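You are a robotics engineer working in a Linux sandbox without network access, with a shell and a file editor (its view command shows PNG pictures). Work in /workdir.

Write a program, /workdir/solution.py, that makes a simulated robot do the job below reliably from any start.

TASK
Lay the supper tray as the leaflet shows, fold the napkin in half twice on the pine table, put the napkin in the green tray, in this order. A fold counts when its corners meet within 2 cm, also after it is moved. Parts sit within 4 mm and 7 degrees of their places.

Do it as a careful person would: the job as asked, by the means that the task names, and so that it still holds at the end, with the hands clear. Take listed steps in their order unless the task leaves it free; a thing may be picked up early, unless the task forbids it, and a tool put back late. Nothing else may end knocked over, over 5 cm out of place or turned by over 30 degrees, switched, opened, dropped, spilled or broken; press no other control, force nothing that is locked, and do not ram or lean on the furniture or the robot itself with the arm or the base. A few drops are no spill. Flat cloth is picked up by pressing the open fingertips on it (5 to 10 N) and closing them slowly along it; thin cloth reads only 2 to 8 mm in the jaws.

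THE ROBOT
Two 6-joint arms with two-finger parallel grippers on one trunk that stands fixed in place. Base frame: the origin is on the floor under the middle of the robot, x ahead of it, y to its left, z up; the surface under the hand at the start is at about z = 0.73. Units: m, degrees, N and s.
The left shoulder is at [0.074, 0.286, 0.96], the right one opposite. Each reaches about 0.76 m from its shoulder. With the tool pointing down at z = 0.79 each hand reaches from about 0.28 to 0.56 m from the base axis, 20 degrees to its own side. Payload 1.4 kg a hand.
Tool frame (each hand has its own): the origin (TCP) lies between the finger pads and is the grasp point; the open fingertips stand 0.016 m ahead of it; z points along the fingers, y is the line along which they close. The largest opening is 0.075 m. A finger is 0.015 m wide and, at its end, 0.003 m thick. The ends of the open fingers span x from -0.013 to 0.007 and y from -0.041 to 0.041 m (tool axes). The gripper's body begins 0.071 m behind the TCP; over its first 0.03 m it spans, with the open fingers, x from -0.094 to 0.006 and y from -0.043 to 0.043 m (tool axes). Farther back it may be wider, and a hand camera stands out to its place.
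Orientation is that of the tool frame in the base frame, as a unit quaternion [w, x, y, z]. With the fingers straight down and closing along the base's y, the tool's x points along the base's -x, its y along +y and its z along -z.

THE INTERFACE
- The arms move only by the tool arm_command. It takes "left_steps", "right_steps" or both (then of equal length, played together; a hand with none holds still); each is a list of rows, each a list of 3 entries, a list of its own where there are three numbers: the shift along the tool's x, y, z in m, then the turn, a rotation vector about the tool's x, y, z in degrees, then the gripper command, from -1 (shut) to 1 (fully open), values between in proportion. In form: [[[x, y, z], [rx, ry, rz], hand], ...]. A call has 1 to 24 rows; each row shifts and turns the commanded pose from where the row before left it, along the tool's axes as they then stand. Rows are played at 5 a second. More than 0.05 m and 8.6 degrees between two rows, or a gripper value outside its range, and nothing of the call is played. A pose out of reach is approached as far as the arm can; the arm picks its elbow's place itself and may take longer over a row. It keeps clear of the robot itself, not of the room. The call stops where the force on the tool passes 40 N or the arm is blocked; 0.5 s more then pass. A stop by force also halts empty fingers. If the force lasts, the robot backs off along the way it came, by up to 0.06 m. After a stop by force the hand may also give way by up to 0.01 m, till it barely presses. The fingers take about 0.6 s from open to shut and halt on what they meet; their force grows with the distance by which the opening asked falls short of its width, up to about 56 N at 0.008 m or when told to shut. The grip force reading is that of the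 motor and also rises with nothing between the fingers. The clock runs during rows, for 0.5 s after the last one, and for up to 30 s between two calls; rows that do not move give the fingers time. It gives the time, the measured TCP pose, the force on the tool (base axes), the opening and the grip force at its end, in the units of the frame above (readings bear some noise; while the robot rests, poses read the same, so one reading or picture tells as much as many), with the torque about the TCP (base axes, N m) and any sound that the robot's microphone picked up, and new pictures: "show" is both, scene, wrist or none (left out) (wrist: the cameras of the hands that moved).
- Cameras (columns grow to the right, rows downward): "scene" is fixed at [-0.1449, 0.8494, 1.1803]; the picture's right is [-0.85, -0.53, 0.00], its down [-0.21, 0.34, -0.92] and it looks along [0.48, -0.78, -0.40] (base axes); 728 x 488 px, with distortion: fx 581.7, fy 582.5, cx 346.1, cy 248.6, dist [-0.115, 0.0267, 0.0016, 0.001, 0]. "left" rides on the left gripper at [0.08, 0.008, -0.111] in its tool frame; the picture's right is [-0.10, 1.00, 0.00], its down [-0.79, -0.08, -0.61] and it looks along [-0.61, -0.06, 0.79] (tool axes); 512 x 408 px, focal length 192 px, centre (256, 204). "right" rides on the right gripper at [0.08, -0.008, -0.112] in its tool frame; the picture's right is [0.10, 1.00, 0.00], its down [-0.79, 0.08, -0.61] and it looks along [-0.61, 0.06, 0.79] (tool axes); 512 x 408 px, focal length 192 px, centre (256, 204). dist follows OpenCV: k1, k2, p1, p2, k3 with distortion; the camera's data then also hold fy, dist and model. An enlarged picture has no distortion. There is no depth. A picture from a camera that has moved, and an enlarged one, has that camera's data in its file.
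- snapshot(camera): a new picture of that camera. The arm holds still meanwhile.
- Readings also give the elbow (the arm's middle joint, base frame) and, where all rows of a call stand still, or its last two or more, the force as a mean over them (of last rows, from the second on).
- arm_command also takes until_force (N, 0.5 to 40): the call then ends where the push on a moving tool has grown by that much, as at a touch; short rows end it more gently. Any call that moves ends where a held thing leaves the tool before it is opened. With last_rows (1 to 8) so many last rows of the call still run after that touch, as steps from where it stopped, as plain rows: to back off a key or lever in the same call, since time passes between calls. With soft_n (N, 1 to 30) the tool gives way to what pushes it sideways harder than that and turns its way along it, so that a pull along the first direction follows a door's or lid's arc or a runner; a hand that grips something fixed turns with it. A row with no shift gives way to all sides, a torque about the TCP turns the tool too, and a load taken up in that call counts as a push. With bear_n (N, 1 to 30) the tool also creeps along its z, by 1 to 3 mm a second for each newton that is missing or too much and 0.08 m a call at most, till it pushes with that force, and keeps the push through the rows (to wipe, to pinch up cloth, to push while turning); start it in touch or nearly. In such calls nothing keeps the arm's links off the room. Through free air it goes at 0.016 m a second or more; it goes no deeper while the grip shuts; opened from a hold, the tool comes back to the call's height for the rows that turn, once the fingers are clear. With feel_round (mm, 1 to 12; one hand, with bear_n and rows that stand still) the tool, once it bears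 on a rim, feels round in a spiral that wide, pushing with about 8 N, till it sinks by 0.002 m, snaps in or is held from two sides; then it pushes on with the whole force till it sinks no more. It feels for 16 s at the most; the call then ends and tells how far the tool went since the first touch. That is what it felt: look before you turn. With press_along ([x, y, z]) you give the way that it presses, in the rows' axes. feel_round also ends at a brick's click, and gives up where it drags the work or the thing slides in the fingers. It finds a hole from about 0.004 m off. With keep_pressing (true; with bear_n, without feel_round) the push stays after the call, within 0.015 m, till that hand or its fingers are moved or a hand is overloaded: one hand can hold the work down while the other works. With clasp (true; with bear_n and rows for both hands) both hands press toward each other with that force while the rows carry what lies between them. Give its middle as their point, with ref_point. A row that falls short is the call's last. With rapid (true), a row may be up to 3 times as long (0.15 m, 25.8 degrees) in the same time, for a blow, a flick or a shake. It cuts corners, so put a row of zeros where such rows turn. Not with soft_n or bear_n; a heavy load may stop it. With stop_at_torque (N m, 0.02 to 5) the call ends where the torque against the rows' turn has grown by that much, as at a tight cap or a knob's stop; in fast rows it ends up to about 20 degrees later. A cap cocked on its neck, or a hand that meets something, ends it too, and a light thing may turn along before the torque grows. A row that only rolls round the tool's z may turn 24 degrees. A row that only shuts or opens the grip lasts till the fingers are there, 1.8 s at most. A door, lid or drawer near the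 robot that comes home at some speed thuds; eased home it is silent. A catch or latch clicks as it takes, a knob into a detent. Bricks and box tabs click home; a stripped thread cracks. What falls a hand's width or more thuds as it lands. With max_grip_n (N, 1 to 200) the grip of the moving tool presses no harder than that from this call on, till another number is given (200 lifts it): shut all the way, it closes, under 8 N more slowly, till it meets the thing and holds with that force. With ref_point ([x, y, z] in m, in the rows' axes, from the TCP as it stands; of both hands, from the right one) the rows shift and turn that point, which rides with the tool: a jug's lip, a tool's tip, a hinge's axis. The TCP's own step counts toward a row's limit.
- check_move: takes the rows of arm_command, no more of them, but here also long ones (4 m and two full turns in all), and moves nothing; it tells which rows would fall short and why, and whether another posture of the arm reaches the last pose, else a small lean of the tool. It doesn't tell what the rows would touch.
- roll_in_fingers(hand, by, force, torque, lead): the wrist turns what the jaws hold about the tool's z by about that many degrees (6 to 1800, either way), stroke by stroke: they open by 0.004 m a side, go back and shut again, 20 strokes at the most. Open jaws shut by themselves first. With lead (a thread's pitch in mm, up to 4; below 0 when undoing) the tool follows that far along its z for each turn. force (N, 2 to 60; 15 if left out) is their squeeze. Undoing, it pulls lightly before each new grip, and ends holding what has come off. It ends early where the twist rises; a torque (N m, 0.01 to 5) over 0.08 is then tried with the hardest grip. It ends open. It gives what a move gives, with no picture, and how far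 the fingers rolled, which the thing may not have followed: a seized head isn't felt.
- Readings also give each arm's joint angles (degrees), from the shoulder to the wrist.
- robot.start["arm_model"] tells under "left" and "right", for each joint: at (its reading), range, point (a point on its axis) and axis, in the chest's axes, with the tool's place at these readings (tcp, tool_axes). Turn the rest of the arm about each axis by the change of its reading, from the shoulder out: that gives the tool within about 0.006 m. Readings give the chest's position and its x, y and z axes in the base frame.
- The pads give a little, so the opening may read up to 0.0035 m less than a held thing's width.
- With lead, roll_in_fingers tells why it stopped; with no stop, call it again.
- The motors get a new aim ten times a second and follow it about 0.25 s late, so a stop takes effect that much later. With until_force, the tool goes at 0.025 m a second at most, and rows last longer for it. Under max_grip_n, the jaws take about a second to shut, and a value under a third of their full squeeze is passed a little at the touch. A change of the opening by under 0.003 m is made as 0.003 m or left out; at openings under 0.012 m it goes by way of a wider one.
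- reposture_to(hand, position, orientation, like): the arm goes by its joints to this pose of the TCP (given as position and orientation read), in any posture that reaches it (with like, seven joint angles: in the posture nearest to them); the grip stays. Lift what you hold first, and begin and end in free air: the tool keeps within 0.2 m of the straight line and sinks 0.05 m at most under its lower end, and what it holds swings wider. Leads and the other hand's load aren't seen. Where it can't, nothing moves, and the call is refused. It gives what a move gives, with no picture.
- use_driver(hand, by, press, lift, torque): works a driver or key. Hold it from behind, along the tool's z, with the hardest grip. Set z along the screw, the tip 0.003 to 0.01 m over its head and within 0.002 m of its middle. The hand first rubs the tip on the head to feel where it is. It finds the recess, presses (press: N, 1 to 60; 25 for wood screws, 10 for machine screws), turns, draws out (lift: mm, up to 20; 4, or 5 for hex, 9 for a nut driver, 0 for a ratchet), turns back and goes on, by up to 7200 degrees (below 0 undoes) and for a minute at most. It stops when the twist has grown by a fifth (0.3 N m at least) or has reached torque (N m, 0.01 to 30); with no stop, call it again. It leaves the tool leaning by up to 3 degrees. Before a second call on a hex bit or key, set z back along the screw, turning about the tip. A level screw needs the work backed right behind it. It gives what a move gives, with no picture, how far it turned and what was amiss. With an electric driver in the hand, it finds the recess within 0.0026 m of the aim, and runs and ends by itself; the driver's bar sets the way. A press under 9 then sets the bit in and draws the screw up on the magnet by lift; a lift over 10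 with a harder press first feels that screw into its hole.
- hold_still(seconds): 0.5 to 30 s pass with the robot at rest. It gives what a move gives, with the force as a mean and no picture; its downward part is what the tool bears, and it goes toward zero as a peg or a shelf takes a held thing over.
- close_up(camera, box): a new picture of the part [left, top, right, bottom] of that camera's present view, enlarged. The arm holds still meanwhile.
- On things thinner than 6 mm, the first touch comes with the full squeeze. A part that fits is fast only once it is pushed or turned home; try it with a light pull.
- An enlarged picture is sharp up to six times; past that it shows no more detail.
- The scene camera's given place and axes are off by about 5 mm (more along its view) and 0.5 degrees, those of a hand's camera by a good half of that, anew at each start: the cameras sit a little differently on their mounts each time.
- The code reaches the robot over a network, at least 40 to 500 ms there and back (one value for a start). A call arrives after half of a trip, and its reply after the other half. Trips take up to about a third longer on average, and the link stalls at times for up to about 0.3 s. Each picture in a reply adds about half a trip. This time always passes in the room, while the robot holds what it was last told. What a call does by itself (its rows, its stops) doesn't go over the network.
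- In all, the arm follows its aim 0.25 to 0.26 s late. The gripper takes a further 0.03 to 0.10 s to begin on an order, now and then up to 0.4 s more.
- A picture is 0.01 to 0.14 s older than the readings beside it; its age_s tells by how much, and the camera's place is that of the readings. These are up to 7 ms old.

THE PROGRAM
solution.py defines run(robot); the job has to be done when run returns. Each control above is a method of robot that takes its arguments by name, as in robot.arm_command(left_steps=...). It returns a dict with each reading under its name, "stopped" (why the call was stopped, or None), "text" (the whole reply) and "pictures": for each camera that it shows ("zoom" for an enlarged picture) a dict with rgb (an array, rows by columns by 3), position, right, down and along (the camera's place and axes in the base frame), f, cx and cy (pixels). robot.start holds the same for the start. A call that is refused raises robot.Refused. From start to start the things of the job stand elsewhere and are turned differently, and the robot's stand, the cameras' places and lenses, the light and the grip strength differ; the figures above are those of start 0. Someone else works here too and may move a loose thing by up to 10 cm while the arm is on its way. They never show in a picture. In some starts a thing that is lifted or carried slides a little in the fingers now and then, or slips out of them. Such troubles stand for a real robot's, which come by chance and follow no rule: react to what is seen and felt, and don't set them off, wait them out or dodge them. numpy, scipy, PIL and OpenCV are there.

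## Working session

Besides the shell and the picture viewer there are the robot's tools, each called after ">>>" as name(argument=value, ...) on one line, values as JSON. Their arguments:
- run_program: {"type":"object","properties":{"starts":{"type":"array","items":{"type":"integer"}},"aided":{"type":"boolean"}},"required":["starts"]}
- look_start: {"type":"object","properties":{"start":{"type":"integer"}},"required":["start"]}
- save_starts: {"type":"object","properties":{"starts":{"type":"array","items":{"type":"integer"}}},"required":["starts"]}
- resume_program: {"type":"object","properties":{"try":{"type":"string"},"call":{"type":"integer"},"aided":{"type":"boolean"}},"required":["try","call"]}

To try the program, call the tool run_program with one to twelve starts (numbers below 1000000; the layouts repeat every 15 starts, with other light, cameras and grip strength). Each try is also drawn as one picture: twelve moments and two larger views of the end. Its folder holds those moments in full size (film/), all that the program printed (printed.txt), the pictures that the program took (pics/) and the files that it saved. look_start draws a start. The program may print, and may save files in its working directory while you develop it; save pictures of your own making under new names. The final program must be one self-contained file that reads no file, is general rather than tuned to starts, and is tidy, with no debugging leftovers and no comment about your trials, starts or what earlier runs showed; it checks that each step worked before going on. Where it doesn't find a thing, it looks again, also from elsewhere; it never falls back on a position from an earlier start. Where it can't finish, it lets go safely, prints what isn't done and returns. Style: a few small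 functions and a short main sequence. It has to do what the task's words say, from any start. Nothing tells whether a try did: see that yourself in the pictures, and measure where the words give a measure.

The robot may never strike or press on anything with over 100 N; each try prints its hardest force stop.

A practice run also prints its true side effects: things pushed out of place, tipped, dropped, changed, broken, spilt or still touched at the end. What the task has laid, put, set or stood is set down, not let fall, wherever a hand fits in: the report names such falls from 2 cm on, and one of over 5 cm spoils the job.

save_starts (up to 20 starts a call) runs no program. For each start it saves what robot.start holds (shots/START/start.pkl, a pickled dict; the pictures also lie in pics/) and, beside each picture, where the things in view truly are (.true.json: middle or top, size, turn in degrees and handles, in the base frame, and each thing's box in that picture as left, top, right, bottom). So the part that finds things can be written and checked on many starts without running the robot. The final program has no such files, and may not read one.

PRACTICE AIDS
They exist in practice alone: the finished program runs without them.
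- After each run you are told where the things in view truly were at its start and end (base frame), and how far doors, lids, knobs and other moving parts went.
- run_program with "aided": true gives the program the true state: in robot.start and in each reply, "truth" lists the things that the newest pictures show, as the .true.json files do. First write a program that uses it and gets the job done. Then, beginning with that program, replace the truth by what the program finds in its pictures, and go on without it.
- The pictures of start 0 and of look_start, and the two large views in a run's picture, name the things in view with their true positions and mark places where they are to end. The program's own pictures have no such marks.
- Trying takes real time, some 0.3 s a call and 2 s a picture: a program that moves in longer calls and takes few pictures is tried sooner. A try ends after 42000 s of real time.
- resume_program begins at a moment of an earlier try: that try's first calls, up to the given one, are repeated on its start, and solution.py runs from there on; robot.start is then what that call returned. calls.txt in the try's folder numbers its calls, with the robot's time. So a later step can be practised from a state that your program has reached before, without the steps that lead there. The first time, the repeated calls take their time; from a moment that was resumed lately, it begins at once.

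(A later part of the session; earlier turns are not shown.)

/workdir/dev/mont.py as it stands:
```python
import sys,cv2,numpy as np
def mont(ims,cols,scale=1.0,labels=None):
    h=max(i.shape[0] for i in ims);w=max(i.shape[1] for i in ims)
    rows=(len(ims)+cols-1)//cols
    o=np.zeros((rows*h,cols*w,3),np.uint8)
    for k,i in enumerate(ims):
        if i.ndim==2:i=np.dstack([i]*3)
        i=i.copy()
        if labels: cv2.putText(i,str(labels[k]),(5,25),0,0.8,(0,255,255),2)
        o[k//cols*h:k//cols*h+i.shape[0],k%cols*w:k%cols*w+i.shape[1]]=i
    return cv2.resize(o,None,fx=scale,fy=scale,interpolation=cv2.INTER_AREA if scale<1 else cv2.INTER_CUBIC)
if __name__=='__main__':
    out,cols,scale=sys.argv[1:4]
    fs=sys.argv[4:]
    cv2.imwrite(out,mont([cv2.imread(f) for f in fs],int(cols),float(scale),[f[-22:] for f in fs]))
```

```bash
cd /workdir && cat src/g_laying.py && cat dev/head.py dev/build.py dev/e7.py
```

```text
# ---------------------------------------------------------------- laying the tray

def holds(name):
    """Ways to hold a thing, as the tilt and the tool's pose in the thing's frame."""
    if name in STICKS:
        return [(tilt, tips_at(np.array([0, -0.012 * side, -0.003]), pointing(90 * side, tilt)))
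                for side in (1, -1) for tilt in (0, -10, 10, -20, 20)]
    vessel, tilts = VESSELS[name], (0, 10, 20, 30, 35, 40, 45, 50)
    if 2 * vessel.radius < WIDE:
        return [(tilt, pose((-0.002, 0, 0.7 * vessel.height + 0.006), pointing(0, tilt))) for tilt in tilts]
    return [(tilt, tips_at(np.array([0.0002 * tilt - 0.005, side * (vessel.radius - 0.005), vessel.height - 0.015]),
                           pointing(0, tilt, -11 * side))) for side in (1, -1) for tilt in tilts]


def plan_grip(arm, name, opening):
    """The tool's poses, in the thing's frame, to take it where it is and to put it on its place."""
    estimate, plans = arm.estimate, []
    # A vessel may be turned about its upright; a chopstick rolls about its length to suit the jaws.
    angles = np.arange(-135, 136, 15) if name in VESSELS else np.arange(0, 26, 5)
    spins = [pose(rotation=turn(np.radians(angle) * np.eye(3)[2 if name in VESSELS else 1])) for angle in angles]
    ends = level(estimate.where(name)), place_of(estimate, name)
    hands = hand_points(opening), hand_points(OPENINGS[name][2])

    def cost(tool, hand):
        gap = clearance(estimate, apply(tool, hand), name)
        room = min(arm.room(tool), arm.room(shifted(tool, HOVER * UP))) if gap > 0.003 else -1
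        return 0.01 / min(gap, 0.02) + 8 / min(room, 35) if room > 2 else np.inf

    @functools.cache
    def free(end, spin, hold):
        return allowed(arm, [ends[end] @ spins[spin] @ holds(name)[hold][1]], opening)

    turning = np.abs(np.subtract.outer(angles, angles)) / 300 if name in VESSELS else np.add.outer(angles, angles) / 30
    for k, (tilt, hold) in enumerate(holds(name)):
        costs = np.add.outer(*([cost(end @ spin @ hold, hand) for spin in spins] for end, hand in zip(ends, hands)))
        plans += [(costs[i, j] + turning[i, j] + abs(tilt) / 50, i, j, k)
                  for i, j in np.argwhere(np.isfinite(costs)) if abs(angles[i] - angles[j]) < 170]
    for _, i, j, k in sorted(plans):
        if free(0, i, k) and free(1, j, k):
            TRACE("plan", name, round(_, 2), "tilt", holds(name)[k][0], "spins", angles[i], angles[j])  # DEV
            return spins[i] @ holds(name)[k][1], spins[j] @ holds(name)[k][1]
    raise Failed(f"the {name} can't be reached")


def holding(arm):
    return arm.asked < 0.001 < arm.opening


def pick_up(arm, name, hold, opening):
    """Close in on a thing, looking once more just before the fingers reach it, and take it."""
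    estimate = arm.estimate

    def above(height):
        return shifted(level(estimate.where(name)) @ hold, height * UP)

    travel(arm, above(HOVER), opening)
    look(arm)
    for heights in ([0.03], [0.012, 0.0]):
        if not measure(arm, name, level(estimate.where(name))):
            raise Failed(f"the {name} is no longer there")
        for height in heights:
            steer({arm: above(height)})
    TRACE("picture", arm, name)  # DEV
    if np.linalg.norm(difference(arm.tool(), above(0))[:3]) > 0.006:
        raise Failed(f"the fingers did not get round the {name}")
    grip([arm], 0.0, 4, max_grip_n=30)
    if not holding(arm):
        raise Failed(f"the fingers missed the {name}")


def set_down(arm, name, hold):
    """Carry a thing to its place, see how it lies in the fingers, and lower it till it all but touches."""
    estimate = arm.estimate
    points = np.r_[hand_points(arm.opening), apply(np.linalg.inv(hold), BODIES[name])]
    path = plan_way(arm, arm.tool(), place_of(estimate, name) @ hold, points, (0.026, 0.045, 0.08), name)
    move({arm: path[:1]}, step=0.008)
    move({arm: path[1:]}, step=0.02)
    for heights in ([0.02, 0.015], [0.011, 0.007, 0.004, 0.0015 if name in STICKS else 0]):
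        look(arm)
        if measure(arm, name, arm.tool() @ np.linalg.inv(hold)):
            hold = np.linalg.inv(estimate.where(name)) @ arm.tool()
        TRACE("error", arm, name)  # DEV
        for height in heights:
            steer({arm: shifted(place_of(estimate, name) @ hold, height * UP)})
    TRACE("picture", arm, name)  # DEV
    grip([arm], OPENINGS[name][2], 2)
    steer({arm: shifted(arm.tool(), HOVER * UP)})


def let_go(arm):
    """Lower what the hand holds till it touches down, open the fingers and raise the hand."""
    if holding(arm):
        for _ in range(3):
            grip([arm], 0.0, 20, bear_n=3)
        grip([arm], min(WIDE, arm.opening + 0.012), 2)
    if arm.tool()[2, 3] < CLEAR:
        play({arm: [(shifted(arm.aim, height * UP), arm.asked) for height in np.linspace(0.01, 0.06, 6)]})


def in_place(estimate, name):
    off = np.linalg.inv(place_of(estimate, name)) @ estimate.where(name)
    TRACE("off", name, np.round(off[:3, 3] * 1e3, 1), round(lean_of(off), 1))  # DEV
    if name in VESSELS:    # a vessel that stands level near its ring stands in it
        return np.linalg.norm(off[:3, 3]) < 0.005 and lean_of(off) < 3.5
    return np.linalg.norm(off[:2, 3]) < 0.0027 and abs(yaw_of(off[:3, 0])) < 4


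def lay(arm, name):
    """Put a thing on its place, trying again till it is seen to sit there."""
    estimate, seen = arm.estimate, name in arm.estimate.slots
    for _ in range(6):
        if not seen:
            search(arm, [name])
        if in_place(estimate, name):
            return
        beside = name in STICKS and np.linalg.norm(difference(estimate.where(name), place_of(estimate, name))[:3]) < 0.04
        opening = OPENINGS[name][2 if beside else 0]
        try:
            take, put = plan_grip(arm, name, opening)
            pick_up(arm, name, take, opening)
            set_down(arm, name, put)
            look(arm)
            seen = measure(arm, name, place_of(estimate, name))
        except Failed as trouble:
            print(f"Trying the {name} again: {trouble}")
            let_go(arm)
            seen = False
    raise Failed(f"the {name} is not in its place")


def lay_tray(arm):
    search(arm, list(VESSELS))
    for name in PLACES:
        lay(arm, name)
        TRACE("FINAL")  # DEV
        TRACE("error", arm, name)  # DEV




# ================================================================ dev harness
import sys, pickle, time, traceback, base64, zlib
np.set_printoptions(linewidth=200, suppress=True, precision=4)
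A = np.array
class Rec:
    def __init__(s, robot):
        s.r = robot; s.start = robot.start; s.Refused = robot.Refused; s.log = [('start', {}, robot.start, None)]; s.last = dict(robot.start); s.arms = []; s.T = {}; s.note(robot.start); s.extra = {}
    def note(s, r):
        st = [t for t in r.get('truth') or [] if t['name'] == 'long chopstick']
        if st: s.T['sticks'] = st
        for t in r.get('truth') or []: s.T[t['name']] = t
    def state(s):
        if not s.arms: return None
        e = s.arms[0].estimate
        return pickle.dumps((e.__dict__, [{k: v for k, v in a.__dict__.items() if k not in ('robot', 'estimate', 'chain')} for a in s.arms], s.extra))
    def __getattr__(s, n):
        def f(**k):
            st = s.state()
            r = getattr(s.r, n)(**k); s.last.update(r); s.note(r)
            q = dict(r); q['pictures'] = {c: {**p, 'rgb': cv2.imencode('.png', p['rgb'])[1].ravel()} for c, p in (r.get('pictures') or {}).items()}
            s.log.append((n, k, q, st))
            o = {a: b for a, b in k.items() if not a.endswith('_steps')}
            if 't' in r and n != 'snapshot':
                print('#%d t=%.1f' % (len(s.log) - 1, r['t']), o or '', r.get('stopped') or '', *['%s%d %s F%s o=%.1f g=%.0f' % (h[0], len(k[h + '_steps']), np.round(r[h + '_position'], 3), r[h + '_force'], r[h + '_opening'] * 1e3, r[h + '_grip_force']) for h in HANDS if h + '_steps' in k])
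            elif n == 'check_move': 'fall short' in r['text'] and print('#%d' % (len(s.log) - 1), r['text'][:110])
            else: print('#%d' % (len(s.log) - 1), n, o)
            return r
        return f
REC = [None]
def TRACE(kind, *a):
    if kind == 'fit':
        view, name, mean, points, pixels, found, matched, res = a
        d = difference(view.arm.tool(), view.arm.tool(mean=mean)); e = view.arm.estimate
        print('   fit', view.arm.hand[0], name, len(found), int(found.sum()), int(matched), round(float(np.median(abs(res))), 2), 'arm', np.round(d[:3] * 1e3, 1), np.round(np.degrees(d[3:]), 1), 'at', np.round(e.get(name, mean)[:3], 4), np.round(np.degrees(e.get(name, mean)[3:]), 1))
    elif kind == 'arms': REC[0].arms = a[0]
    elif kind == 'picture': a[0].robot.snapshot(camera=a[0].hand); TRACE('error', *a)
    elif kind == 'error':
        arm, n = a; e = arm.estimate; T = REC[0].T
        if 'supper tray' not in T: return
        tr = T['supper tray']; W = np.linalg.inv(flat_pose(*tr['centre'][:2], TABLE, tr['yaw'] + 90)); L = np.linalg.inv(e.where('tray')) @ e.where(n)
        h = VESSELS[n].height / 2 if n in VESSELS else 0; c = apply(L, [0, 0, h])
        t = T[n] if n in VESSELS else min(T['sticks'], key=lambda t: np.linalg.norm(apply(W, t['centre']) - c))
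        print('   ERR', n, 'est-true', np.round((c - apply(W, t['centre'])) * 1e3, 1), 'true-place', np.round((apply(W, t['centre']) - PLACES[n] - UP * h) * 1e3, 1), 'tilt', round(lean_of(L), 1), t.get('tilt'), 'yaw', round(yaw_of(L[:3, 0]), 1), t.get('yaw'))
    elif kind == 'scene': scene_zoom(*a)
    elif kind == 'truth':
        for n in a:
            t = REC[0].T.get(n)
            for t in (t if isinstance(t, list) else [t] if t else []): print('   TRUTH', n, {k: v for k, v in t.items() if k not in ('name', 'box', 'size', 'corners')})
    else: print('  ', kind, *a)
def scene_zoom(p, w):
    r = REC[0]; c = r.start['pictures']['scene']; d = A(p) - c['position']
    x, y = d @ c['right'] / (d @ c['along']), d @ c['down'] / (d @ c['along']); s = 1 + c['dist'][0] * (x * x + y * y)
    u = A([c['f'] * x * s + c['cx'], c['f'] * y * s + c['cy']]); h = w * c['f'] / np.linalg.norm(d); H, W = c['rgb'].shape[:2]
    try: r.close_up(camera='scene', box=[int(max(0, u[0] - h)), int(max(0, u[1] - h * .67)), int(min(W, u[0] + h)), int(min(H, u[1] + h * .67))])
    except r.Refused as e: print(e)
def restore(rec, blob):
    start, state = pickle.loads(zlib.decompress(base64.b64decode(blob))); now = rec.start; rec.start = start
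    e, arms_state, rec.extra = pickle.loads(state); est = Estimate(); arms = [Arm(rec, h, est) for h in HANDS]; est.__dict__.update(e)
    for a, d in zip(arms, arms_state): a.__dict__.update(d)
    rec.arms = arms
    return arms
_run = globals().get('run')
def run(robot):
    sys.stdout = open('out.txt', 'w', buffering=1)
    rec = REC[0] = Rec(robot); t0 = time.time(); c0 = time.process_time()
    try: (globals().get('main') or _run)(rec)
    except Exception: traceback.print_exc(file=sys.stdout)
    finally: pickle.dump(rec.log, open('log.pkl', 'wb')); print('wall', time.time() - t0, 'cpu', time.process_time() - c0)
"""build.py [exp.py] [RUN CALL] | final  -> solution.py ; RUN CALL embeds the state after that call as BLOB"""
import sys,glob,pickle,zlib,base64,numpy as np
src=''.join(open(f).read() for f in sorted(glob.glob('/workdir/src/*.py')))
a=sys.argv[1:]
if a==['final']: out=''.join(l for l in src.splitlines(True) if not l.rstrip().endswith('# DEV')).rstrip()+'\n'
else:
    out=src+open('/workdir/dev/head.py').read()
    if len(a)>1:
        log=pickle.load(open(f'/workdir/runs/{a[1]}/log.pkl','rb')); st=log[int(a[2])+1][3]
        s=dict(pickle.load(open(f'/workdir/runs/{a[3]}/log.pkl','rb'))[0][2] if len(a)>3 else log[0][2])
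        s['pictures']={c:{**p,'rgb':np.zeros_like(p['rgb'])} for c,p in s['pictures'].items()}
        out+='\nBLOB=%r\n'%base64.b64encode(zlib.compress(pickle.dumps((s,st)))).decode()
    if a: out+=open('/workdir/dev/'+a[0]).read()
compile(out,'solution.py','exec'); open('/workdir/solution.py','w').write(out); print(len(out.splitlines()),'lines')
def main(r):
    est=Estimate(); arms=[Arm(r,h,est) for h in HANDS]; r.arms=arms; left,right=arms
    survey(arms)
    move({left:[lookout(.33,.4,.93,0,0)]})
    lay_tray(right)
    travel(right,lookout(.33,-.28,.93,0,0),WIDE); r.snapshot(camera='right')
```

```bash
cd /workdir && cat dev/e6.py && cat dev/tr.py && python3 dev/tr.py 0 && cat dev/off.py dev/show2.py; nproc
```

```text
flat=lambda p:A([p[0],p[1],TABLE])
def least_tilt(arm,points,yaw,lo=0):
    for tilt in range(lo,46,5):
        if all(arm.room(tips_at(p,pointing(yaw,tilt)))>12 for p in points): return tilt
    raise Failed('no tilt')
def leaned(arm,p,R,d):
    """lean toward +-d as little as reach needs"""
    for lean in (0,5,10,15,20,25,30,35,40,45,50,55,60,-10,-20,-30,-40):
        t=tips_at(p,turn(np.cross(d,UP)*np.radians(lean))@R)
        if arm.room(t)>12: return t
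    raise Failed('no lean')
def scoop(E,s,m=.012,thick=.0013,F=6,n=6):
    """E: arm -> (edge point, outward normal, rotation)"""
    arms=list(E); w=s+m; G={}
    for a,(e,nn,R) in E.items(): G[a]=tips_at(e+nn*(m-s)/2,turn(np.cross(UP,nn)*thick/w)@R)
    x=move({a:[shifted(g,UP*.06)] for a,g in G.items()},opening=w,show='wrist')
    for a in arms:
        v=View(a,x['pictures'][a.hand])
        for nm in TRAYS: fit(v,nm,.007)
    move({a:[shifted(g,UP*.012)] for a,g in G.items()},step=.015); settle({a:shifted(g,UP*.012) for a,g in G.items()},.002)
    grip(arms,w,7,bear_n=F)
    for a in arms: d=difference(G[a],a.tool()); print('touch',(d[:3]*1e3).round(1),np.degrees(d[3:]).round(1))
    tips(arms)
    for _ in range(3):
        x=play({a:[(shifted(a.aim,-E[a][1]*(a.opening-o)/2),o) for o in np.linspace(a.opening,0,n+1)[1:]] for a in arms},bear_n=F)
        if not x['stopped']: break
        n=2
    move({a:[shifted(a.tool(),UP*.055-E[a][1]*.01)] for a in arms},step=.012); tips(arms)
    print('HELD',[round(a.opening*1e3,1) for a in arms])
    if min(a.opening for a in arms)<.0004: raise Failed('empty')
def tips(aa):
    for a in aa: a.robot.close_up(camera=a.hand,box=[166,110,346,254])
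def main(r):
    est=Estimate(); arms=[Arm(r,h,est) for h in HANDS]; r.arms=arms; left,right=arms
    survey(arms)
    W=est.where('tray')@np.linalg.inv(flat_pose(*r.T['supper tray']['centre'][:2]))
    print('green err',(est.get('green tray')[:3]-apply(W,r.T['green tray']['centre']))[:2])
    def nap(tag=''):
        t=r.T['napkin']; C=A(t['own_corners']); print('  napkin',tag,t['own_corners'],t['top_z'],t['lies_open'],'d',[round(np.linalg.norm(C[i]-C[j])*1e3) for i,j in((0,3),(1,2),(0,1),(2,3),(0,2),(1,3))]); return apply(W,C)
    C=nap(); ce=C.mean(0)
    lays={(53,2):0,(56,2):5,(51,4):7,(49,2):8,(45,5):11,(54,5):9}
    key=min(lays,key=lambda k:np.hypot(*(A(k)/100-A(r.T['napkin']['centre'])[:2]))); n=lays[key]
    s1,s2,s3,side={0:(.016,.022,.03,0),5:(.022,.03,.035,0),7:(.028,.035,.04,0),8:(.016,.03,.03,1),11:(.022,.022,.04,1),9:(.022,.03,.03,0)}[n]
    print('LAY',n,s1,s2,s3,side)
    X,Y=np.eye(3)[:2]; sg={left:1,right:-1}; IN=.025
    near={left:flat(C[2]),right:flat(C[3])}; u=unit(near[left]-near[right]); nn=np.cross(UP,u)
    scoop({a:(near[a]-sg[a]*u*IN,nn,pointing(yaw_of(-sg[a]*u),10)) for a in arms},s1)
    tray=est.where('tray'); green=est.where('green tray')
    far_x=min(tray[0,3]+.085+.15,C[:2,0].min()-.03); yc=apply(green,np.c_[rectangle(.1,.1),np.zeros(4)])[:,1].min()-.02-.161
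    R={a:pointing(-sg[a]*90,10) for a in arms}; half=.161-IN-.003
    at=lambda a,x,h:leaned(a,A([x,yc+sg[a]*half,TABLE+h]),R[a],X)
    move({a:[leaned(a,apply(a.tool(),[0,0,TIP])+[.03,0,.09],R[a],X),at(a,far_x-.13,.22),at(a,far_x-.16,.17)] for a in arms},step=.02,show='wrist'); scene_zoom(A([far_x-.1,yc,.8]),.25)
    C=nap('hang'); far={left:flat(C[1]),right:flat(C[0])}; u=unit(far[left]-far[right]); d=np.cross(u,UP); mid=(far[left]+far[right])/2
    at=lambda a,b,h:leaned(a,mid+sg[a]*u*half-d*(b+s1+.004)+UP*h,pointing(yaw_of(-sg[a]*u),10),d)
    move({a:[at(a,.10,.115),at(a,.03,.055),at(a,0,.012)] for a in arms},step=.015); tips(arms); nap('down')
    grip(arms,.02); move({a:[at(a,-.02,.04)] for a in arms},step=.015)
    move({a:[lookout(.40,yc+sg[a]*.14,.92,0,0)] for a in arms},opening=WIDE,show='wrist'); scene_zoom(mid-d*.08,.2)
    C=nap('FOLD1')
    move({left:[lookout(.33,.28,.93,0,-5)]})
    el,er=flat((C[1]+C[2])/2),flat((C[0]+C[3])/2); u=unit(el-er); d=np.cross(u,UP); el,er=el-d*.078,er-d*.078
    tilt=least_tilt(right,[er+UP*.06,(el+er)/2],yaw_of(d)); R=pointing(yaw_of(d),tilt); print('tilt',tilt)
    scoop({right:(er,-u,R)},s2,thick=.0026)
    at=lambda b,h:leaned(right,el-u*(b+s2+.005)+UP*h,R,u)
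    move({right:[at(.23,.08),at(.15,.125)]},step=.015); scene_zoom((el+er)/2+UP*.05,.2); nap('half')
    move({right:[at(.08,.10),at(.03,.06),at(0,.016)]},step=.015,show='wrist'); scene_zoom(el-u*.08,.14); nap('down')
    grip([right],.02); move({right:[at(-.02,.045)]},step=.015)
    move({right:[lookout(.40,-.12,.92,0,0)],left:[lookout(.40,el[1]+.02,.92,0,0)]} if el[1]>.08 else {right:[lookout(.40,-.12,.92,0,0)]},opening=WIDE,show='wrist'); scene_zoom(el-u*.08,.14)
    C=nap('FOLD2'); c=flat(C.mean(0))
    move({right:[lookout(.33,-.3,.93,0,0)]})
    e,nn,face=(c-u*.156-d*.078,-u,d) if side else (c-d*.158-u*.078,-d,-u)
    tilt=least_tilt(left,[e-nn*.03+UP*.06],yaw_of(face)); R=pointing(yaw_of(face),tilt); print('tilt',tilt)
    scoop({left:(e,nn,R)},s3,m=.018,thick=.005)
    L=.16-s3; move({left:[leaned(left,e-nn*.06+UP*(L+.05),R,-nn)]},step=.015); scene_zoom(e+UP*.1,.16); nap('carry')
    v=-green[:3,1] if side else -green[:3,0]; R=turn(UP*np.radians(yaw_of(v)-yaw_of(nn)))@R
    at=lambda b,h:leaned(left,green[:3,3]+v*(L-.08-b)+UP*(h+.005),R,-v)
    move({left:[at(L+.02,L+.05)]},step=.02)
    move({left:[at(L+.01,L+.01),at(L-.035,L-.015),at(.04,.05)]},step=.012); scene_zoom(green[:3,3]+UP*.04,.16)
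    move({left:[at(0,.016)]},step=.012); nap('down')
    grip([left],.03); move({left:[at(-.01,.06)]},step=.015)
    move({left:[leaned(left,green[:3,3]+[0,0,.17],pointing(0),X)]},opening=WIDE,show='wrist'); scene_zoom(green[:3,3],.14); nap('TRAY')
import json,sys,pickle,numpy as np
for s in map(int,sys.argv[1:]):
    th={}
    for c in ('scene','right','left'):
        for t in json.load(open(f'shots/{s}/pics/000_{c}.true.json'))['things']:
            th[(t['name'],tuple(t.get('centre',t.get('top'))))]=t
    d=pickle.load(open(f'shots/{s}/start.pkl','rb'))
    print('---',s,d['left_position'],d['right_position'],d['chest position'],'cam',d['pictures']['scene']['position'],d['pictures']['scene']['f'],d['pictures']['left']['f'],d['pictures']['right']['f'],d['pictures']['left']['rgb'].shape)
    for (n,c),t in sorted(th.items()):
        print('  ',n,c,{k:v for k,v in t.items() if k not in('name','centre','top','box','own_corners','foot_top_z')})
--- 0 [0.2716, 0.0385, 0.9446] [0.3353, -0.2084, 0.9439] [0.0003, -0.0001, 0.9601] cam [-0.1449  0.8494  1.1803] 581.7 191.9 191.9 (408, 512, 3)
   basket (0.486, 0.309, 0.735) {'size': [0.202, 0.202], 'yaw': -77.0}
   chopstick stand (0.29, 0.063, 0.736) {'size': [0.142, 0.07, 0.013], 'yaw': -105.0, 'tilt': 0}
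   green tray (0.486, 0.309, 0.745) {'size': [0.21, 0.21, 0.03], 'yaw': -77.0, 'tilt': 0}
   long chopstick (0.271, 0.068, 0.747) {'size': [0.21, 0.007, 0.007], 'yaw': 75.0, 'tilt': 0}
   long chopstick (0.308, 0.058, 0.747) {'size': [0.21, 0.007, 0.007], 'yaw': 75.0, 'tilt': 0}
   napkin (0.53, 0.02, 0.73) {'corners': [[0.37, -0.138, 0.731], [0.693, -0.151, 0.731], [0.698, 0.172, 0.731], [0.376, 0.184, 0.731]], 'top_z': 0.733, 'lies_open': 1.0}
   pine table (0.598, -0.01, 0.73) {'size': [0.93, 0.78], 'yaw': 90.0}
   relish dish (0.62, -0.396, 0.743) {'size': [0.058, 0.057, 0.027], 'yaw': 120.0, 'tilt': 0}
   rice bowl (0.555, -0.229, 0.757) {'size': [0.1, 0.098, 0.055], 'yaw': 175.0, 'tilt': 0}
   supper tray (0.333, -0.285, 0.742) {'size': [0.275, 0.17, 0.025], 'yaw': -90.0, 'tilt': 0}
   tea cup (0.498, -0.352, 0.759) {'size': [0.054, 0.053, 0.058], 'yaw': 41.0, 'tilt': 0}
"""offline helpers: exec the sources, draw fits"""
import glob,pickle,sys,time,json
from mont import mont
SHOWN=[];VERB=[True]
def TRACE(kind,*a):
    if kind=='fit':
        view,name,mean,points,pixels,found,matched,res=a
        TRACE.last=(name,len(found),int(found.sum()),int(matched),round(float(np.median(abs(res))),2))
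        if VERB[0]: print('   fit',*TRACE.last)
        if not hasattr(view,'im'): view.im=cv2.resize(np.uint8(view.rgb[...,::-1]),None,fx=2,fy=2,interpolation=cv2.INTER_CUBIC); SHOWN.append(view.im)
        u=view.pixels(apply(view.arm.estimate.where(name,mean),points),view.camera(mean))
        for p,q,f in zip(u,pixels,found):
            cv2.circle(view.im,tuple(np.int32(p*2+1).tolist()),2 if view.f<250 else 5,(255,255,0) if f else (255,0,255),-1)
            if f: cv2.circle(view.im,tuple(np.int32(q*2+1).tolist()),1,(0,0,255),-1)
    elif VERB[0]: print('  ',kind,*a)
for f in sorted(glob.glob('/workdir/src/*.py')): exec(compile(open(f).read(),f,'exec'))
np.set_printoptions(linewidth=200,suppress=True,precision=4)
A=np.array
def load(run):
    log=pickle.load(open('/workdir/runs/'+run+'/log.pkl','rb'))
    for l in log:
        for p in (l[2].get('pictures') or {}).values():
            if p['rgb'].ndim==1: p['rgb']=cv2.imdecode(p['rgb'],1)
    return log
def arm_str(a):
    e=a.estimate.get(a.hand); return ' '.join(str(np.round(v,1)) for v in(np.degrees(e[:6]),e[6:9]*1e3,e[9:12]*1e3,e[12:15]*1e3,np.degrees(e[15:])))
class Replay:
    class Refused(Exception): pass
    def __init__(s,log): s.log=log; s.i=0; s.start=log[0][2]
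    def __getattr__(s,n):
        def f(**k):
            s.i+=1; assert s.log[s.i][0]==n,(s.i,n,s.log[s.i][0]); return s.log[s.i][2]
        return f
def at_call(log,i):
    """arms in the state before call i, then having read its reply"""
    e,st,extra=pickle.loads(log[i][3]); est=Estimate(); r=Replay(log); r.i=i; arms={h:Arm(r,h,est) for h in HANDS}; est.__dict__.update(e)
    for a,d in zip(arms.values(),st):
        a.__dict__.update(d)
        if a.hand+'_position' in log[i][2]: a.read(log[i][2])
    return arms
def view_at(log,i,h=None):
    arms=at_call(log,i); h=log[i][1].get('camera',h); P=log[i][2]['pictures']
    return View(arms[h],P.get('zoom') or P[h])
def truth_at(log,i):
    T={}
    for l in log[:i+1]:
        st=[t for t in l[2].get('truth') or [] if t['name']=='long chopstick']
        if st: T['sticks']=st
        for t in l[2].get('truth') or []: T[t['name']]=t
    return T
import sys,pickle,cv2
from mont import mont
# show2.py cols scale run:i,j,a-b[cam] ...
ims=[];lab=[]
for a in sys.argv[3:]:
    run,idx=a.split(':'); log=pickle.load(open('/workdir/runs/'+run.replace('_','_start')+'/log.pkl','rb'))
    for t in idx.split(','):
        cam=t[-1] if t[-1].isalpha() else ''; t=t.rstrip('lrs'); lo,hi=(t.split('-')*2)[:2]
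        for i in range(int(lo),min(int(hi)+1,len(log))):
            for c,p in (log[i][2].get('pictures') or {}).items():
                c=log[i][1].get('camera',c)
                if cam and c[0]!=cam: continue
                im=p['rgb']; im=(cv2.imdecode(im,1) if im.ndim==1 else im)[...,::-1]
                f=min(512/im.shape[1],408/im.shape[0])
                if f<1: im=cv2.resize(im,None,fx=f,fy=f,interpolation=cv2.INTER_AREA)
                ims.append(im);lab.append(f'{run.split("_")[1]}:{i}{c[0]}')
cv2.imwrite('/workdir/dev/m1.jpg',mont(ims,int(sys.argv[1]),float(sys.argv[2]),lab))
2
```

View /workdir/start0/pics/000_scene.png

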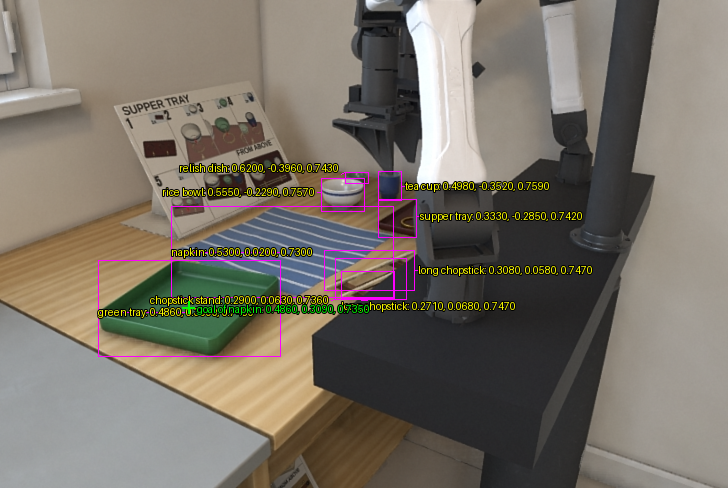

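```bash
cd /workdir && ls runs | tr '\n' ' ' && for d in runs/008_*; do echo == $d; grep -E "LAY|HELD|napkin|Failed|close_up.*scene" $d/out.txt | cut -c1-200; done
```

```text
002_start8 003_start4 003_start5 004_start15 004_start23 004_start26 005_start13 006_start30 006_start34 006_start35 006_start37 006_start38 006_start41 007_start30 007_start31 007_start32 007_start37 007_start38 007_start41 008_start30 008_start35 008_start37 008_start38 008_start39 008_start41 009_start45 009_start50 009_start51 009_start53 009_start56 009_start59 010_start53 010_start59 011_start56 012_start45 012_start46 012_start49 012_start52 012_start54 012_start56 012_start57 012_start58 == runs/008_start30
  napkin  [[0.693, -0.151, 0.731], [0.698, 0.172, 0.731], [0.376, 0.184, 0.731], [0.37, -0.138, 0.731]] 0.733 1.0 d [323, 322, 323, 322, 461, 451]
LAY 0 0.016 0.022 0.03 0
HELD [1.8, 0.0]
    if min(a.opening for a in arms)<.0004: raise Failed('empty')
<run_path>.Failed: empty
== runs/008_start35
  napkin  [[0.734, -0.143, 0.731], [0.727, 0.179, 0.731], [0.404, 0.177, 0.731], [0.412, -0.144, 0.731]] 0.733 1.0 d [322, 323, 322, 321, 460, 451]
LAY 5 0.022 0.03 0.035 0
    raise Failed(f"a move was stopped: {reply['stopped']}")
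<run_path>.Failed: a move was stopped: stopped in row 4 (left hand): the held thing left the tool; the commanded pose is now the measured one
== runs/008_start37
  napkin  [[0.673, -0.132, 0.731], [0.672, 0.191, 0.731], [0.351, 0.195, 0.735], [0.35, -0.124, 0.731]] 0.742 1.0 d [323, 321, 323, 319, 459, 450]
LAY 7 0.028 0.035 0.04 0
HELD [1.9, 1.5]
#16 close_up {'camera': 'scene', 'box': [146, 131, 416, 312]}
  napkin hang [[0.639, -0.135, 0.731], [0.6, 0.186, 0.732], [0.456, 0.177, 0.894], [0.458, -0.115, 0.911]] 0.911 0.52 d [256, 217, 323, 293, 397, 378]
  napkin down [[0.656, -0.129, 0.731], [0.596, 0.185, 0.731], [0.567, 0.174, 0.747], [0.598, -0.116, 0.749]] 0.761 0.47 d [62, 35, 320, 292, 316, 302]
#23 close_up {'camera': 'scene', 'box': [172, 184, 380, 324]}
  napkin FOLD1 [[0.657, -0.129, 0.731], [0.595, 0.184, 0.731], [0.571, 0.17, 0.733], [0.619, -0.11, 0.767]] 0.767 0.48 d [56, 28, 319, 286, 311, 297]
HELD [3.0]
#37 close_up {'camera': 'scene', 'box': [172, 158, 384, 300]}
  napkin half [[0.583, -0.072, 0.825], [0.599, 0.169, 0.731], [0.573, 0.155, 0.733], [0.616, -0.059, 0.826]] 0.869 0.32 d [35, 30, 259, 237, 245, 248]
#39 close_up {'camera': 'scene', 'box': [187, 216, 341, 320]}
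  napkin down [[0.579, 0.078, 0.741], [0.599, 0.169, 0.731], [0.57, 0.157, 0.733], [0.579, 0.157, 0.756]] 0.763 0.23 d [80, 31, 94, 25, 80, 34]
#43 close_up {'camera': 'scene', 'box': [187, 216, 341, 320]}
  napkin FOLD2 [[0.58, 0.091, 0.748], [0.598, 0.169, 0.731], [0.569, 0.156, 0.733], [0.609, 0.169, 0.738]] 0.763 0.24 d [84, 32, 82, 42, 68, 13]
HELD [1.9]
#57 close_up {'camera': 'scene', 'box': [218, 153, 401, 275]}
  napkin carry [[0.485, 0.129, 0.731], [0.468, 0.095, 0.731], [0.48, 0.112, 0.745], [0.495, 0.14, 0.734]] 0.894 0.13 d [15, 25, 38, 34, 23, 53]
#60 close_up {'camera': 'scene', 'box': [93, 230, 309, 374]}
  napkin down [[0.551, 0.35, 0.736], [0.514, 0.321, 0.735], [0.508, 0.319, 0.746], [0.53, 0.34, 0.736]] 0.79 0.17 d [23, 13, 47, 32, 54, 25]
#65 close_up {'camera': 'scene', 'box': [111, 264, 296, 388]}
  napkin TRAY [[0.551, 0.35, 0.737], [0.514, 0.321, 0.735], [0.508, 0.319, 0.746], [0.53, 0.34, 0.736]] 0.785 0.19 d [23, 13, 47, 32, 54, 25]
== runs/008_start38
  napkin  [[0.653, -0.145, 0.731], [0.654, 0.178, 0.731], [0.331, 0.186, 0.731], [0.33, -0.137, 0.731]] 0.735 1.0 d [323, 323, 323, 323, 462, 452]
LAY 8 0.016 0.03 0.03 1
HELD [0.0, 0.0]
    if min(a.opening for a in arms)<.0004: raise Failed('empty')
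<run_path>.Failed: empty
== runs/008_start39
  napkin  [[0.688, -0.137, 0.731], [0.719, 0.184, 0.731], [0.404, 0.191, 0.768], [0.368, -0.093, 0.734]] 0.768 1.0 d [323, 317, 322, 288, 435, 447]
LAY 9 0.022 0.03 0.03 0
HELD [1.9, 0.0]
    if min(a.opening for a in arms)<.0004: raise Failed('empty')
<run_path>.Failed: empty
== runs/008_start41
  napkin  [[0.608, -0.129, 0.731], [0.627, 0.193, 0.731], [0.305, 0.218, 0.731], [0.286, -0.104, 0.731]] 0.733 1.0 d [323, 323, 323, 323, 461, 452]
LAY 11 0.022 0.022 0.04 1
HELD [1.5, 0.0]
    if min(a.opening for a in arms)<.0004: raise Failed('empty')
<run_path>.Failed: empty
```

```bash
cd /workdir && python3 dev/show2.py 5 0.75 008_37:7-65
```

```text
(no output)
```

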